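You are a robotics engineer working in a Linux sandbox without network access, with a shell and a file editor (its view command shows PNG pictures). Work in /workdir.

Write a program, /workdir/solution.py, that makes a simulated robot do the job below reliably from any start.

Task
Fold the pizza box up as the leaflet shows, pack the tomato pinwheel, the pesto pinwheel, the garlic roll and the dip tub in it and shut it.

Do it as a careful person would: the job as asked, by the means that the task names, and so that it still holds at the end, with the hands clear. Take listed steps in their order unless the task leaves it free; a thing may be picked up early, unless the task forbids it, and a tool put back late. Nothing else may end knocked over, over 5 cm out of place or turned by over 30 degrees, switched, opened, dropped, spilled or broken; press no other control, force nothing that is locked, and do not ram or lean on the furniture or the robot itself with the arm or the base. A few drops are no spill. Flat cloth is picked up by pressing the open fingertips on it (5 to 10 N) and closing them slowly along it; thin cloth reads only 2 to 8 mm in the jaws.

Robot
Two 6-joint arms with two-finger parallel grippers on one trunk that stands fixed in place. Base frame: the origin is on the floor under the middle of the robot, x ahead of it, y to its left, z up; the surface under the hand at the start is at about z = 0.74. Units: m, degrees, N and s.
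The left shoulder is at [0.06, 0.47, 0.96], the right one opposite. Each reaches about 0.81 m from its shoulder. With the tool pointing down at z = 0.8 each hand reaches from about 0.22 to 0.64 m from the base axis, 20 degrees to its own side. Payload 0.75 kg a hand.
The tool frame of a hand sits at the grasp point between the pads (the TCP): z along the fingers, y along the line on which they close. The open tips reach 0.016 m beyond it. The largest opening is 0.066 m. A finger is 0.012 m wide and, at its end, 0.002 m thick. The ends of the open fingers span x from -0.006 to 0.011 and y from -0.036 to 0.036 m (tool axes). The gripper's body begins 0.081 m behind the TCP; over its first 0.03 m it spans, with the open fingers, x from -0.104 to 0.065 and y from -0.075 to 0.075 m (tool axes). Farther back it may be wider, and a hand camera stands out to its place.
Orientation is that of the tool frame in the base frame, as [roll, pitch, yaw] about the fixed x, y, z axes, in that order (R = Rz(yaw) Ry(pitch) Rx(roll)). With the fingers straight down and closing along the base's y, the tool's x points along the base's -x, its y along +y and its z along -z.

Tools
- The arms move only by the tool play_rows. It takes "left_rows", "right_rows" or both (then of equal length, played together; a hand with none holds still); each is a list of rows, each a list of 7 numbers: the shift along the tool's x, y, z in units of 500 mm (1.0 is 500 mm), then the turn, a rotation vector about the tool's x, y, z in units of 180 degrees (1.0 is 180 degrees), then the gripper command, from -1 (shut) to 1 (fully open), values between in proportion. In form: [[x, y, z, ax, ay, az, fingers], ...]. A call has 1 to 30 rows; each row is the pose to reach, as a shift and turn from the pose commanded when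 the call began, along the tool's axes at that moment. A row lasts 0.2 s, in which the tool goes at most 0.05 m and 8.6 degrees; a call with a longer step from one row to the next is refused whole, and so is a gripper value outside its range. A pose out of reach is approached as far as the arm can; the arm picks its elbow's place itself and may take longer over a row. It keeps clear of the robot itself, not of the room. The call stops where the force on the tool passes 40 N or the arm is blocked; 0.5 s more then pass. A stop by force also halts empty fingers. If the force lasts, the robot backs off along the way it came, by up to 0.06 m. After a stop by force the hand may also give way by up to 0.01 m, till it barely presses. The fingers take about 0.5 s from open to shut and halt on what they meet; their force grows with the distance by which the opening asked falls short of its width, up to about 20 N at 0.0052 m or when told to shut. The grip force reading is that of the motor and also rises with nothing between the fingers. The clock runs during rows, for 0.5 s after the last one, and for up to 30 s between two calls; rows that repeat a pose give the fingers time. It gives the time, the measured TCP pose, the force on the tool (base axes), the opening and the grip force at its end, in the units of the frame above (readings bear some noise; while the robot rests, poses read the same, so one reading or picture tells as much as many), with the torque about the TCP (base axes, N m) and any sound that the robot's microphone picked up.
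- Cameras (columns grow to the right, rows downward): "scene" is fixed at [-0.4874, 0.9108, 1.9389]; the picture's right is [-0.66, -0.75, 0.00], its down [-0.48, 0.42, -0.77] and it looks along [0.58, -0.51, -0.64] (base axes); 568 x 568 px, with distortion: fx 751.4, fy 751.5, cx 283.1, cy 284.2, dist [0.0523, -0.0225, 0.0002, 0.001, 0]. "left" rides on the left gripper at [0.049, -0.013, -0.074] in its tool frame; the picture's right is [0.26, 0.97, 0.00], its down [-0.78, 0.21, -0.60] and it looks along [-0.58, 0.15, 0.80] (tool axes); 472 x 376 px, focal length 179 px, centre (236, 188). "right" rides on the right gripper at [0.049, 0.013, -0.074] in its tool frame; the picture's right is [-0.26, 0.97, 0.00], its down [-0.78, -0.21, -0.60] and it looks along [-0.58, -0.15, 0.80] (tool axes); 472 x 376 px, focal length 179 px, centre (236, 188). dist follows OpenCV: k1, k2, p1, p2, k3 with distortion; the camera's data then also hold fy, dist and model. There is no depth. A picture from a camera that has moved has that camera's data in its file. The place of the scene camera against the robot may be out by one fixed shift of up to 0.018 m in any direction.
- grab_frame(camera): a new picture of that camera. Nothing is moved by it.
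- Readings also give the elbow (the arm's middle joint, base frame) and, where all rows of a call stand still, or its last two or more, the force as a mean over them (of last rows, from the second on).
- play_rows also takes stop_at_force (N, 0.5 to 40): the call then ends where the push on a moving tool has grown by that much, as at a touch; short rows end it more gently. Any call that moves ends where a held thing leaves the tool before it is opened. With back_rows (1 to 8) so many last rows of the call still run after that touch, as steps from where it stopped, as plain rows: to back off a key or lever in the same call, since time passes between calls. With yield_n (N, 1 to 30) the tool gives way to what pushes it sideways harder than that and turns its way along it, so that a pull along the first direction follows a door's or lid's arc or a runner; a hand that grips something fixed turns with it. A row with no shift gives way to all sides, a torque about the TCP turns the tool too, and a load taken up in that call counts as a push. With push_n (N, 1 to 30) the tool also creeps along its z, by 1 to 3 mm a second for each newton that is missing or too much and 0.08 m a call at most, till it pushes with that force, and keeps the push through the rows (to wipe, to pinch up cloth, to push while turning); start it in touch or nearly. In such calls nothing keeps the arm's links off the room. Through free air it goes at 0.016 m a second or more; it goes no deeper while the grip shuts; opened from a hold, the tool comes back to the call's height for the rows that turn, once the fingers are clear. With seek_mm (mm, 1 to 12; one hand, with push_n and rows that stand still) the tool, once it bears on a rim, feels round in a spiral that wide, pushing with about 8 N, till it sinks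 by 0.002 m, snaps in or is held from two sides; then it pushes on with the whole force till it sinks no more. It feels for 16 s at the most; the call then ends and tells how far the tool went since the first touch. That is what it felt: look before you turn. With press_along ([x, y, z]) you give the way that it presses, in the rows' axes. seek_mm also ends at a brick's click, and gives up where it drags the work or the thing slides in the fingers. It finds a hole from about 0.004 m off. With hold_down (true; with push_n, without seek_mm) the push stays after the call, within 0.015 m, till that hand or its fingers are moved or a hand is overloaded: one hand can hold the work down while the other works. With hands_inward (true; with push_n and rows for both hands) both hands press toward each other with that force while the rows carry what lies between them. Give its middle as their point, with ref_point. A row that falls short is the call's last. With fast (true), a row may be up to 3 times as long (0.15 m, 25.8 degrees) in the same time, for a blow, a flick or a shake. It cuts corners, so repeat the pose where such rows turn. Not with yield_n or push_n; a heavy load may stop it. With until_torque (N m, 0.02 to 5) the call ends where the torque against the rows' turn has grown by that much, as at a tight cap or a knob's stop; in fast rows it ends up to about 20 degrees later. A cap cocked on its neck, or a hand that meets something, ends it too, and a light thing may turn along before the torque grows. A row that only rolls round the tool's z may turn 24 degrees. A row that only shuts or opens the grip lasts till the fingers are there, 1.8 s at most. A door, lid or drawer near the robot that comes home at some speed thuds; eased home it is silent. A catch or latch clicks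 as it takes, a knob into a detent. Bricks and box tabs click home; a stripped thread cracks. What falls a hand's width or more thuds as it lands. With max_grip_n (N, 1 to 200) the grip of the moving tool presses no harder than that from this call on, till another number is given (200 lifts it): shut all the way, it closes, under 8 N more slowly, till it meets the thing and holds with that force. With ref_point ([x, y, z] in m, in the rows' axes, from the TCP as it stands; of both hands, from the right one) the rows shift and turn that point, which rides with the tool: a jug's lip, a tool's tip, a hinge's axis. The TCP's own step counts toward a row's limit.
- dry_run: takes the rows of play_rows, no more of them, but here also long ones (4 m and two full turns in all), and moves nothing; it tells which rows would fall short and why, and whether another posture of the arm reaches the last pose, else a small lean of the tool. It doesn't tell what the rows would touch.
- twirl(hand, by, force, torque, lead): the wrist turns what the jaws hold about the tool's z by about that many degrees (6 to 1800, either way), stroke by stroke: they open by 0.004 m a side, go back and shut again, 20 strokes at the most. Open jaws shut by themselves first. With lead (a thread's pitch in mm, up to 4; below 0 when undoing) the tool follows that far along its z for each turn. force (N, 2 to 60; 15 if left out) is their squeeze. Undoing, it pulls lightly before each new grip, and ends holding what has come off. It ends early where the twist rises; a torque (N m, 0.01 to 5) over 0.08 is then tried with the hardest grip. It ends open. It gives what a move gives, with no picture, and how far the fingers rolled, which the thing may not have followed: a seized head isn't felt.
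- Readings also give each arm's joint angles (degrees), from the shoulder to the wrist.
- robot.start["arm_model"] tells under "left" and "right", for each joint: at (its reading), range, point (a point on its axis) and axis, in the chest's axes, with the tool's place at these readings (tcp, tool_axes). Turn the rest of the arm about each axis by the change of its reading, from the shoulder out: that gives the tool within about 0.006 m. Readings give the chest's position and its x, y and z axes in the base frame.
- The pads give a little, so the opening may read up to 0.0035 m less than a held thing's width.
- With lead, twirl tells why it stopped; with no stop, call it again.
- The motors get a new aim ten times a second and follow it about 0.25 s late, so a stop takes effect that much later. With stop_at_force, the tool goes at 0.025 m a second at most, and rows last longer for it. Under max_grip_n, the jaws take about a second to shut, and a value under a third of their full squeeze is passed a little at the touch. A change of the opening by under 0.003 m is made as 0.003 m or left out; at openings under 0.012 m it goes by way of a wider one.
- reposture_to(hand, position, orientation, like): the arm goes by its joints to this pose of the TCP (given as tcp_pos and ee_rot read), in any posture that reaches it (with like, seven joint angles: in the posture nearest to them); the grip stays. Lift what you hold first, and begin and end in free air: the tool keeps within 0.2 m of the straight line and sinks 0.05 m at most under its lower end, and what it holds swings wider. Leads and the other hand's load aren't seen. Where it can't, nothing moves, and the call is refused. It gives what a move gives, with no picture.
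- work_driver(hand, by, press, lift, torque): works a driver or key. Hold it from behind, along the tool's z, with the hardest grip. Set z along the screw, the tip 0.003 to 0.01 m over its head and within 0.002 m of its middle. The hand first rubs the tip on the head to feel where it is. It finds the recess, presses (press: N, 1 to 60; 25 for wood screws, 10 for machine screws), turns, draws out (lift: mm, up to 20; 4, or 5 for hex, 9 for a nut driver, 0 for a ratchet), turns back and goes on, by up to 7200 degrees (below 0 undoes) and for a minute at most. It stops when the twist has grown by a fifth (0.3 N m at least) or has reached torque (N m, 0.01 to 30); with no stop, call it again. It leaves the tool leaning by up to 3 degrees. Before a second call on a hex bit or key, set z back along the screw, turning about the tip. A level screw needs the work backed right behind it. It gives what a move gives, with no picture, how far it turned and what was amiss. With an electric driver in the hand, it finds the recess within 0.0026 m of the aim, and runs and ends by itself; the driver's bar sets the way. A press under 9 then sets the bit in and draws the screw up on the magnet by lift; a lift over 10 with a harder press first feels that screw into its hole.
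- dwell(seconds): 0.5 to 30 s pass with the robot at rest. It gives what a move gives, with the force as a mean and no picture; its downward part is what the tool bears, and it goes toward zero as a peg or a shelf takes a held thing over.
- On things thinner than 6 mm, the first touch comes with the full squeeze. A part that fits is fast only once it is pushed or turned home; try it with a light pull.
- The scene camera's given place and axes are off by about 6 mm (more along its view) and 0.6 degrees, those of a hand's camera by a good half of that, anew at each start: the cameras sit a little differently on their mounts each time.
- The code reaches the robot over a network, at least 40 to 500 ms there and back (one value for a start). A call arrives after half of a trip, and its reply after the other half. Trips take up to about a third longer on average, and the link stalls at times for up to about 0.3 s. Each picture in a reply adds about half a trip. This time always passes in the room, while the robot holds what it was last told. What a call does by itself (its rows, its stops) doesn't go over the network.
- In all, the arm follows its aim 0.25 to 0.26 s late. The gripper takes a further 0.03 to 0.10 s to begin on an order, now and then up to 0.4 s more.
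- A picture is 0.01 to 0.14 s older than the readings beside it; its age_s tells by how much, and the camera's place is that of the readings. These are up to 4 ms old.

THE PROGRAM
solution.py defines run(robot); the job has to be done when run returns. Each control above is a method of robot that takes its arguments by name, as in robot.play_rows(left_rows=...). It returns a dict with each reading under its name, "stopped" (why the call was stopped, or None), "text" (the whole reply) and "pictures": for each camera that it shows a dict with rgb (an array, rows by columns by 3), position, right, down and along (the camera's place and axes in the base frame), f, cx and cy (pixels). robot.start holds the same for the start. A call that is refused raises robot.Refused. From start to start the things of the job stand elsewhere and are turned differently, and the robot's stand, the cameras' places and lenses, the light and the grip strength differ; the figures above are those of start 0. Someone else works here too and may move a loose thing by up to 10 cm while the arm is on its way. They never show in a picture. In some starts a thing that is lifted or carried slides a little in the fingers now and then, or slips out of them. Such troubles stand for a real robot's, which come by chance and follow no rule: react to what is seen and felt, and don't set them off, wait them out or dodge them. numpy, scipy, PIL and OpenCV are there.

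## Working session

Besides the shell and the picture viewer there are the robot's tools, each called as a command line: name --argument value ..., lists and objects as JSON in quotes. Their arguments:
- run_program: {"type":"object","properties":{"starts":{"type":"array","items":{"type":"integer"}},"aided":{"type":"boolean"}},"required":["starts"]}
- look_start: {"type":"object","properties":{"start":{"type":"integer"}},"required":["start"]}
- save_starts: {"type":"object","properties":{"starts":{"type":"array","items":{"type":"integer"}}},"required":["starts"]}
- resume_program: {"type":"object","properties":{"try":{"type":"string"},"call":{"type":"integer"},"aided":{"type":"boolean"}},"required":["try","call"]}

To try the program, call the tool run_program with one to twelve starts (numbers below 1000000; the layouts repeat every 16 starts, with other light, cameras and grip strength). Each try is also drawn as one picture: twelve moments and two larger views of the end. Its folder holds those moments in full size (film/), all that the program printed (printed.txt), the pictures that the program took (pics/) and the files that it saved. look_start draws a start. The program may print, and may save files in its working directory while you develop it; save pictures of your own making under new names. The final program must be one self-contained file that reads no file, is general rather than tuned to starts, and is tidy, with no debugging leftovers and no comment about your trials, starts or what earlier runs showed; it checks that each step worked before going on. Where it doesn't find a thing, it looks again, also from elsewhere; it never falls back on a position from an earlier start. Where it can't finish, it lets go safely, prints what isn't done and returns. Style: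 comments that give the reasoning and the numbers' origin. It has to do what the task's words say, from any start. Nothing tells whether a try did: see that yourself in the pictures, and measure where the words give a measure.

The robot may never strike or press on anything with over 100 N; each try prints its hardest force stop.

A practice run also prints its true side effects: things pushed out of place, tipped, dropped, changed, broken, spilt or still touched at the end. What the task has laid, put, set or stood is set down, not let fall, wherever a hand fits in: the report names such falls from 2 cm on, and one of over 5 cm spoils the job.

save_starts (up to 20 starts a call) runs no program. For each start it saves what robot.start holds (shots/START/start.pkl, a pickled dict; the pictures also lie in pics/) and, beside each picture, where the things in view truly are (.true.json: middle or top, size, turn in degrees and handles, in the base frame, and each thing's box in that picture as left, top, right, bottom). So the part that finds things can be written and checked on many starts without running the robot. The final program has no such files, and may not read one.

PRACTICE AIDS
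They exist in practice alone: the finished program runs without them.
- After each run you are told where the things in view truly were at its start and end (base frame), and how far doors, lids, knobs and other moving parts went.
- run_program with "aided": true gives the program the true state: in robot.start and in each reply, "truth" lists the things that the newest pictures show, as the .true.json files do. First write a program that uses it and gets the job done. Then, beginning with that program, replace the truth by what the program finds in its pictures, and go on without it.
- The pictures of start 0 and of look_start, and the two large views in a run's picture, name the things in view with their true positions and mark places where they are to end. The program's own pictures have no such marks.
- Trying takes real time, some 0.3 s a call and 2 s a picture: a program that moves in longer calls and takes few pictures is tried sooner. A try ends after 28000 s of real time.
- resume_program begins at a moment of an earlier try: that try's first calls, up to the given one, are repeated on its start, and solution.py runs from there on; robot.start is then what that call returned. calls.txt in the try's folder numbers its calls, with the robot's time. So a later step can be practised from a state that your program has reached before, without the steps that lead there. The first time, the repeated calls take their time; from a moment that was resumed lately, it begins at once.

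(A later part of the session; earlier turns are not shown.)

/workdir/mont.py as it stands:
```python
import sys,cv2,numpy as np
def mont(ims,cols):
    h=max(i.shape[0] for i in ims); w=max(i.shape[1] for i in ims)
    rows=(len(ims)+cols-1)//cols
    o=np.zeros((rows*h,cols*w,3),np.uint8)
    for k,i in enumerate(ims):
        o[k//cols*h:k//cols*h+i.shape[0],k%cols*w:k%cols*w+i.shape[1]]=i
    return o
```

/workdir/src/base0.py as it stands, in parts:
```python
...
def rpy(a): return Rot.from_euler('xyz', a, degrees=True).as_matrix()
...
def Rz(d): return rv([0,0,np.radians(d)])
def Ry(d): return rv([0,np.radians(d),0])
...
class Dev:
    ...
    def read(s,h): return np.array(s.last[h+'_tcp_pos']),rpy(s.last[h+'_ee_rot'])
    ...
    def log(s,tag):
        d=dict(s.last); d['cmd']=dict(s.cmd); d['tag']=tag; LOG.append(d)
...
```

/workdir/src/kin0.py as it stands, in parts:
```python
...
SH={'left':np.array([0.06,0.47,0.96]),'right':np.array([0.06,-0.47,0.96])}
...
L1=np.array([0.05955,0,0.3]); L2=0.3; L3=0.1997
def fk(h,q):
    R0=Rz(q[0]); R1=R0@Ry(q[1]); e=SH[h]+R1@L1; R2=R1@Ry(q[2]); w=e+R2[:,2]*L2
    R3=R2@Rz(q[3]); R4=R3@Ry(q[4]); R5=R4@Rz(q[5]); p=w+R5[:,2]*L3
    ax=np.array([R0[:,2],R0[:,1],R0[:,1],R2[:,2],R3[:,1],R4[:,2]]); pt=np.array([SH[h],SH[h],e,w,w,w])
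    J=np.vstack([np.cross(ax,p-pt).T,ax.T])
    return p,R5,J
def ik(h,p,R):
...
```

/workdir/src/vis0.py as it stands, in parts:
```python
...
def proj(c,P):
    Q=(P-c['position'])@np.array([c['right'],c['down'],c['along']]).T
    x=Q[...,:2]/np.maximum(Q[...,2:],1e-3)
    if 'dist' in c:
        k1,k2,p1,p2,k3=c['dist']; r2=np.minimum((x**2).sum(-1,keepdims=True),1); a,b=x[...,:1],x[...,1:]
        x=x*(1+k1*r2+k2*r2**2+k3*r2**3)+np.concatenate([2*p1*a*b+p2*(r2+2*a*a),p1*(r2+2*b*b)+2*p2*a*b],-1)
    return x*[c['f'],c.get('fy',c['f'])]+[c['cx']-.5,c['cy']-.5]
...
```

run_program --starts '[13,5]'

```text
start 13: the program ran to its end; ended at 105 s after 99 calls; force stops 0; side effects: none; picture: runs/004_start13/film.png
truly, at the start (base frame, m): pizza box middle [0.416, -0.017, 0.741], turned -172.0 degrees; tomato pinwheel middle [0.354, 0.251, 0.764], turned -53.0 degrees; pizza box inside top [0.416, -0.019, 0.743], turned -172.0 degrees; pesto pinwheel middle [0.406, 0.321, 0.764], turned 77.0 degrees; garlic roll middle [0.473, 0.264, 0.767], turned -83.0 degrees; dip tub middle [0.523, 0.335, 0.767], turned -83.0 degrees; serving board middle [0.437, 0.293, 0.746], turned -83.0 degrees; pizza box right side middle [0.31, -0.032, 0.741], turned to 0.0 degrees (shut 90.0, open 0.0); pizza box right front ear middle [0.294, 0.079, 0.741], turned to -0.0 degrees (shut 90.0, open 0.0); pizza box right back ear middle [0.327, -0.142, 0.741], turned to 0.0 degrees (shut 90.0, open 0.0); pizza box front wall middle [0.399, 0.094, 0.741], turned to -0.0 degrees (shut 90.0, open 0.0); pizza box back wall middle [0.432, -0.127, 0.741], turned to -0.0 degrees (shut 90.0, open 0.0); pizza box wall top middle [0.395, 0.122, 0.741], turned to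 -0.0 degrees (shut 90.0, open 0.0); pizza box inner wall middle [0.391, 0.149, 0.741], turned to 0.0 degrees (shut 90.0, open 0.0); pizza box right lid wing middle [0.353, -0.25, 0.741], turned to 0.0 degrees (shut 90.0, open 0.0); pizza box left side middle [0.521, -0.001, 0.741], turned to 0.0 degrees (shut 90.0, open 0.0)
truly, at the end (base frame, m): pizza box middle [0.416, -0.017, 0.741], turned -172.0 degrees; tomato pinwheel middle [0.354, 0.251, 0.764], turned -53.0 degrees; pizza box inside top [0.416, -0.019, 0.743], turned -172.0 degrees; pesto pinwheel middle [0.406, 0.321, 0.764], turned 77.0 degrees; garlic roll middle [0.473, 0.264, 0.767], turned -83.0 degrees; dip tub middle [0.523, 0.335, 0.767], turned -83.0 degrees; pizza box right lid wing middle [0.353, -0.25, 0.741], turned to 0.0 degrees (shut 90.0, open 0.0); serving board middle [0.437, 0.293, 0.746], turned -83.0 degrees; pizza box lid flap middle [0.462, -0.334, 0.741], turned to 0.0 degrees (shut 90.0, open 0.0); pizza box lid middle [0.447, -0.233, 0.741], turned to 0.0 degrees (shut 90.0, open 0.0); pizza box right back ear middle [0.327, -0.142, 0.741], turned to 0.0 degrees (shut 90.0, open 0.0); pizza box inner wall middle [0.391, 0.149, 0.741], turned to 0.0 degrees (shut 90.0, open 0.0); pizza box wall top middle [0.395, 0.122, 0.741], turned to -0.0 degrees (shut 90.0, open 0.0); pizza box back wall middle [0.432, -0.127, 0.741], turned to -0.0 degrees (shut 90.0, open 0.0); pizza box left lid wing middle [0.543, -0.222, 0.741], turned to 0.0 degrees (shut 90.0, open 0.0); pizza box front wall middle [0.399, 0.094, 0.741], turned to -0.0 degrees (shut 90.0, open 0.0)
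truly, parts that move: pizza box right side turns from 90 (shut) to 0 (open) degrees: 0 at the start, 0 to 0 on the way, 0 at the end; pizza box right front ear turns from 90 (shut) to 0 (open) degrees: -0 at the start, -0 to -0 on the way, -0 at the end; pizza box right back ear turns from 90 (shut) to 0 (open) degrees: 0 at the start, 0 to 0 on the way, 0 at the end; pizza box front wall turns from 90 (shut) to 0 (open) degrees: -0 at the start, -0 to -0 on the way, -0 at the end; pizza box back wall turns from 90 (shut) to 0 (open) degrees: -0 at the start, -0 to -0 on the way, -0 at the end; pizza box wall top turns from 90 (shut) to 0 (open) degrees: -0 at the start, -0 to -0 on the way, -0 at the end; pizza box inner wall turns from 90 (shut) to 0 (open) degrees: 0 at the start, 0 to 0 on the way, 0 at the end; pizza box right lid wing turns from 90 (shut) to 0 (open) degrees: 0 at the start, 0 to 0 on the way, 0 at the end
time: 4.2
left_tcp_pos: [0.3597, 0.1417, 0.8774]
left_ee_rot: [171.1, 23.0, 118.6]
left_force: [0.8, -0.6, 3.0]
left_torque: [0.12, 0.15, 0.04]
left_grip_width: 0.0661
left_grip_force: 0.1
left_joint angles: [49.4, 12.5, 0.0, 114.6, -8.5, 28.9, -3.5]
left_elbow: [0.1399, 0.3759, 1.2398]
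right_tcp_pos: [0.3563, -0.1417, 0.864]
right_ee_rot: [-171.6, 20.9, -118.6]
right_force: [4.4, 5.5, -3.2]
right_torque: [-0.09, 0.15, -0.06]
right_grip_width: 0.0661
right_grip_force: 0.2
right_joint angles: [49.8, 14.5, 0.0, 114.1, -8.4, 29.6, -3.6]
right_elbow: [0.1459, -0.369, 1.2358]
chest position: [-0.0001, 0.0, 0.9599]
chest axes: [[1.0, 0.0, 0.0], [0.0, 1.0, 0.0], [0.0, 0.0, 1.0]]

start 5: the program ran to its end; ended at 116 s after 99 calls; force stops 0; side effects: none; picture: runs/004_start5/film.png
truly, at the start (base frame, m): pizza box middle [0.449, -0.02, 0.741], turned -170.0 degrees; tomato pinwheel middle [0.366, 0.259, 0.764], turned -57.0 degrees; pizza box inside top [0.449, -0.022, 0.743], turned -170.0 degrees; pesto pinwheel middle [0.423, 0.325, 0.764], turned 73.0 degrees; garlic roll middle [0.486, 0.264, 0.767], turned -87.0 degrees; dip tub middle [0.541, 0.331, 0.767], turned -87.0 degrees; pizza box right side middle [0.344, -0.039, 0.741], turned to 0.0 degrees (shut 90.0, open 0.0); pizza box right front ear middle [0.324, 0.071, 0.741], turned to -0.0 degrees (shut 90.0, open 0.0); pizza box right back ear middle [0.364, -0.149, 0.741], turned to 0.0 degrees (shut 90.0, open 0.0); pizza box front wall middle [0.429, 0.09, 0.741], turned to -0.0 degrees (shut 90.0, open 0.0); pizza box back wall middle [0.469, -0.13, 0.741], turned to -0.0 degrees (shut 90.0, open 0.0); pizza box wall top middle [0.424, 0.118, 0.741], turned to -0.0 degrees (shut 90.0, open 0.0); pizza box inner wall middle [0.419, 0.145, 0.741], turned to 0.0 degrees (shut 90.0, open 0.0); pizza box left side middle [0.554, -0.001, 0.741], turned to 0.0 degrees (shut 90.0, open 0.0); serving board middle [0.453, 0.295, 0.746], turned -87.0 degrees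; pizza box left front ear middle [0.534, 0.109, 0.741], turned to -0.0 degrees (shut 90.0, open 0.0)
truly, at the end (base frame, m): pizza box middle [0.449, -0.02, 0.741], turned -170.0 degrees; tomato pinwheel middle [0.366, 0.259, 0.764], turned -57.0 degrees; pizza box inside top [0.449, -0.022, 0.743], turned -170.0 degrees; pesto pinwheel middle [0.423, 0.325, 0.764], turned 73.0 degrees; garlic roll middle [0.486, 0.264, 0.767], turned -87.0 degrees; dip tub middle [0.541, 0.331, 0.767], turned -87.0 degrees; pizza box right lid wing middle [0.393, -0.255, 0.741], turned to 0.0 degrees (shut 90.0, open 0.0); serving board middle [0.453, 0.295, 0.746], turned -87.0 degrees; pizza box lid flap middle [0.506, -0.335, 0.741], turned to 0.0 degrees (shut 90.0, open 0.0); pizza box lid middle [0.488, -0.235, 0.741], turned to 0.0 degrees (shut 90.0, open 0.0); pizza box right back ear middle [0.364, -0.149, 0.741], turned to 0.0 degrees (shut 90.0, open 0.0); pizza box inner wall middle [0.419, 0.145, 0.741], turned to 0.0 degrees (shut 90.0, open 0.0); pizza box wall top middle [0.424, 0.118, 0.741], turned to -0.0 degrees (shut 90.0, open 0.0); pizza box back wall middle [0.469, -0.13, 0.741], turned to -0.0 degrees (shut 90.0, open 0.0); pizza box front wall middle [0.429, 0.09, 0.741], turned to -0.0 degrees (shut 90.0, open 0.0); pizza box right front ear middle [0.324, 0.071, 0.741], turned to -0.0 degrees (shut 90.0, open 0.0)
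truly, parts that move: pizza box right side turns from 90 (shut) to 0 (open) degrees: 0 at the start, 0 to 0 on the way, 0 at the end; pizza box right front ear turns from 90 (shut) to 0 (open) degrees: -0 at the start, -0 to -0 on the way, -0 at the end; pizza box right back ear turns from 90 (shut) to 0 (open) degrees: 0 at the start, 0 to 0 on the way, 0 at the end; pizza box front wall turns from 90 (shut) to 0 (open) degrees: -0 at the start, -0 to -0 on the way, -0 at the end; pizza box back wall turns from 90 (shut) to 0 (open) degrees: -0 at the start, -0 to -0 on the way, -0 at the end; pizza box wall top turns from 90 (shut) to 0 (open) degrees: -0 at the start, -0 to -0 on the way, -0 at the end; pizza box inner wall turns from 90 (shut) to 0 (open) degrees: 0 at the start, 0 to 0 on the way, 0 at the end; pizza box left side turns from 90 (shut) to 0 (open) degrees: 0 at the start, 0 to 0 on the way, 0 at the end
time: 4.2
left_tcp_pos: [0.3597, 0.141, 0.8777]
left_ee_rot: [171.1, 22.9, 118.3]
left_force: [1.0, 0.7, 2.8]
left_torque: [0.04, 0.06, 0.05]
left_grip_width: 0.066
left_grip_force: 0.0
left_joint angles: [49.5, 12.6, 0.0, 114.4, -8.4, 29.1, -4.0]
left_elbow: [0.14, 0.3759, 1.24]
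right_tcp_pos: [0.3568, -0.1406, 0.8626]
right_ee_rot: [-171.8, 21.2, -118.8]
right_force: [6.6, 8.2, -2.6]
right_torque: [-0.1, 0.13, -0.09]
right_grip_width: 0.066
right_grip_force: 0.1
right_joint angles: [49.7, 14.7, 0.0, 114.1, -8.1, 29.2, -3.7]
right_elbow: [0.1461, -0.3681, 1.2349]
chest position: [-0.0, -0.0001, 0.96]
chest axes: [[1.0, 0.0, 0.0], [0.0, 1.0, 0.0], [0.0, 0.0, 1.0]]
```

```bash
cd /workdir; python3 -c "import matplotlib" ; cat > t7.py <<'E'
for f in('base0','kin0'): exec(open(f'src/{f}.py').read())
np.set_printoptions(precision=2,suppress=True,linewidth=200)
im=np.full((4*260,6*300,3),255,np.uint8); r=0
for run in ['004_start13','004_start5']:
  L=pickle.load(open(f'runs/{run}/log.pkl','rb'))
  for h in('left','right'):
    segs=[];
    for d in L:
        if d['tag']=='rep':
            if not segs or len(segs[-1]): segs.append([])
            continue
        q=ik(h,np.array(d[h+'_tcp_pos']),rpy(d[h+'_ee_rot'])); qc=ik(h,*d['cmd'][h]); segs[-1].append((qc,q-qc))
    for s,col in zip(segs,[(255,0,0),(0,160,0),(0,0,255)]):
        C=np.array([a for a,b in s]); E=np.array([b for a,b in s])
        if r==0: print(C[-1])
        for j in range(6):
            x=(C[:,j]-C[-1,j])*45+150+300*j; y=-E[:,j]*45+150+260*r
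            cv2.polylines(im,[np.c_[x,y][:24].astype(np.int32)],False,col); 
            for k in range(24,len(x)): cv2.circle(im,(int(x[k]),int(y[k])),3 if k<len(x)-1 else 6,col)
            for g in(-1,0,1,2): cv2.line(im,(300*j+10,150+260*r-g*45),(300*j+290,150+260*r-g*45),(0,0,0) if g==0 else (210,210,210))
    r+=1
cv2.imwrite('v/m.png',im)
E
python3 t7.py
```

```text
[-49.52  12.3  114.43   8.34  28.82   4.04]
[-43.55  28.98  95.53   5.79  20.63  11.67]
[-21.06  -4.   131.95  -2.2   47.34  40.37]Traceback (most recent call last):
  File "<string>", line 1, in <module>
    import matplotlib
ModuleNotFoundError: No module named 'matplotlib'
```

View /workdir/v/m.png

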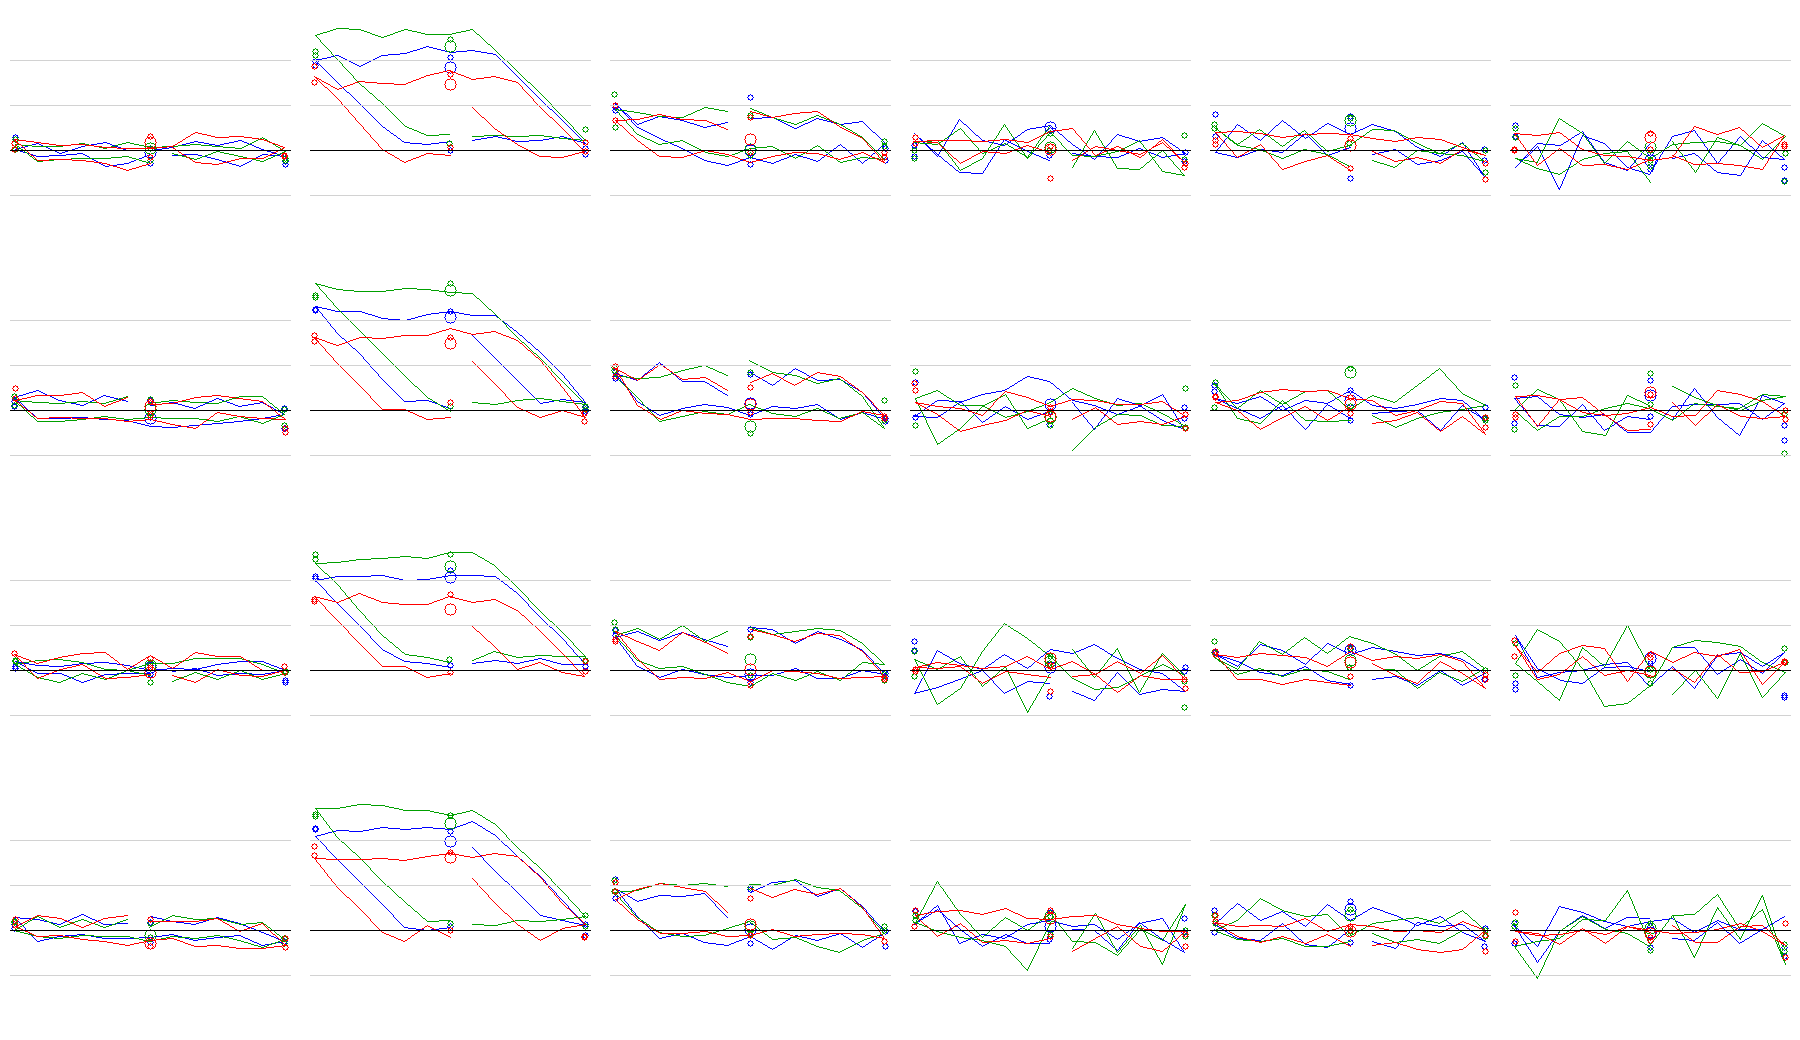

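```bash
cd /workdir; cat >> src/kin0.py <<'E'
def grav(h,q):
    p,R,J=fk(h,q); R1=Rz(q[0])@Ry(q[1]); e=SH[h]+R1@L1; w=p-R[:,2]*L3
    ax=J[3:].T; pts=[SH[h],SH[h],e,w,w,w]; t=np.zeros(6)
    for first,m,c in((1,.8,SH[h]+R1@L1*.7),(2,.75,e+(w-e)*.6),(5,.9,w+R[:,2]*.09-R[:,0]*.012)):
        for j in range(first+1): t[j]+=ax[j]@np.cross(c-pts[j],[0,0,-9.81*m])
    return t
E
cat > t8.py <<'E'
for f in('base0','kin0','vis0'): exec(open(f'src/{f}.py').read())
from mont import mont
np.set_printoptions(precision=3,suppress=True,linewidth=200)
D=[]
for run in ['004_start13','004_start5']:
  L=pickle.load(open(f'runs/{run}/log.pkl','rb'))
  for h in('left','right'):
    pq=None; rows=[]
    for d in L:
        q=ik(h,np.array(d[h+'_tcp_pos']),rpy(d[h+'_ee_rot'])); qc=ik(h,*d['cmd'][h])
        if pq is not None and d['tag']=='go': rows.append((q-qc,q-pq,grav(h,q),qc-pc))
        pq=q;pc=qc
    D+=rows
    E,V,G,C=[np.array(x) for x in zip(*rows)]
    print(run,h,[np.round([E[(V[:,j]*s>.3)&(C[:,j]*s>0),j].mean() for s in(1,-1)],2).tolist() for j in range(6)])
E,V,G,C=[np.array(x) for x in zip(*D)]
for j in range(6):
    for s in(1,-1):
        m=(V[:,j]*s>(.3 if j<3 else -9))&(C[:,j]*s>.2); A=np.c_[np.ones(m.sum()),G[m,j]]; k=np.linalg.lstsq(A,E[m,j],rcond=None)[0]
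        print(j,s,k,np.std(E[m,j]-A@k).round(2),G[m,j].min().round(1),G[m,j].max().round(1))
OUT=pickle.load(open('cal.pkl','rb')); ims=[]
for hh in('right','left'):
    T=[(l,c) for h,l,F,c in OUT['003_start13'] if h==hh]
    img=np.mean([c['rgb'] for l,c in T],0).astype(np.float32); l,c=T[0]
    R=rpy(l[hh+'_ee_rot']); p=np.array(l[hh+'_tcp_pos'])
    for y in(-.033,.033):
        X,Z=np.meshgrid(np.arange(-35,35,.2),np.arange(-70,30,.2)); P=np.stack([X/1000,0*X+y,Z/1000],-1)@R.T+p
        u=proj(c,P).astype(np.float32); im=np.clip((cv2.remap(img,u[...,0],u[...,1],1)/255)**.6*300,0,255).astype(np.uint8)[...,::-1].copy()
        for k in range(-30,35,10): cv2.line(im,((k+35)*5,0),((k+35)*5,500),(0,0,255) if k==0 else (0,255,0))
        for k in range(-60,30,10): cv2.line(im,(0,(k+70)*5),(350,(k+70)*5),(0,0,255) if k==0 else (0,255,0))
        ims.append(im)
cv2.imwrite('v/m.png',mont(ims,4))
E
python3 t8.py
```

```text
004_start13 left [[-0.19, 0.12], [0.15, 2.03], [-0.09, 0.76], [-0.03, 0.06], [-0.14, 0.29], [-0.13, 0.0]]
004_start13 right [[-0.22, 0.21], [0.07, 2.1], [-0.09, 0.74], [-0.1, 0.15], [-0.08, 0.26], [-0.04, 0.06]]
004_start5 left [[-0.09, 0.16], [0.16, 2.02], [-0.12, 0.78], [-0.14, 0.03], [-0.11, 0.34], [0.13, 0.06]]
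004_start5 right [[-0.23, 0.17], [0.1, 2.14], [-0.13, 0.9], [-0.05, 0.13], [-0.19, 0.17], [0.01, 0.01]]
0 1 [-0.184  0.   ] 0.12 0.0 0.0
0 -1 [0.163 0.   ] 0.11 0.0 0.0
1 1 [-0.274  0.061] 0.11 4.0 8.3
1 -1 [0.616 0.242] 0.12 3.9 8.2
2 1 [-0.49  0.11] 0.13 3.2 3.7
2 -1 [0.207 0.167] 0.15 3.2 3.8
3 1 [-0.159  0.55 ] 0.28 -0.1 0.1
3 -1 [ 0.152 -0.878] 0.28 -0.1 0.1
4 1 [-0.247  0.239] 0.18 0.1 0.5
4 -1 [0.188 0.313] 0.2 0.1 0.5
5 1 [-0.09  -1.576] 0.34 -0.0 0.0
5 -1 [0.09  1.749] 0.33 -0.0 0.0
```

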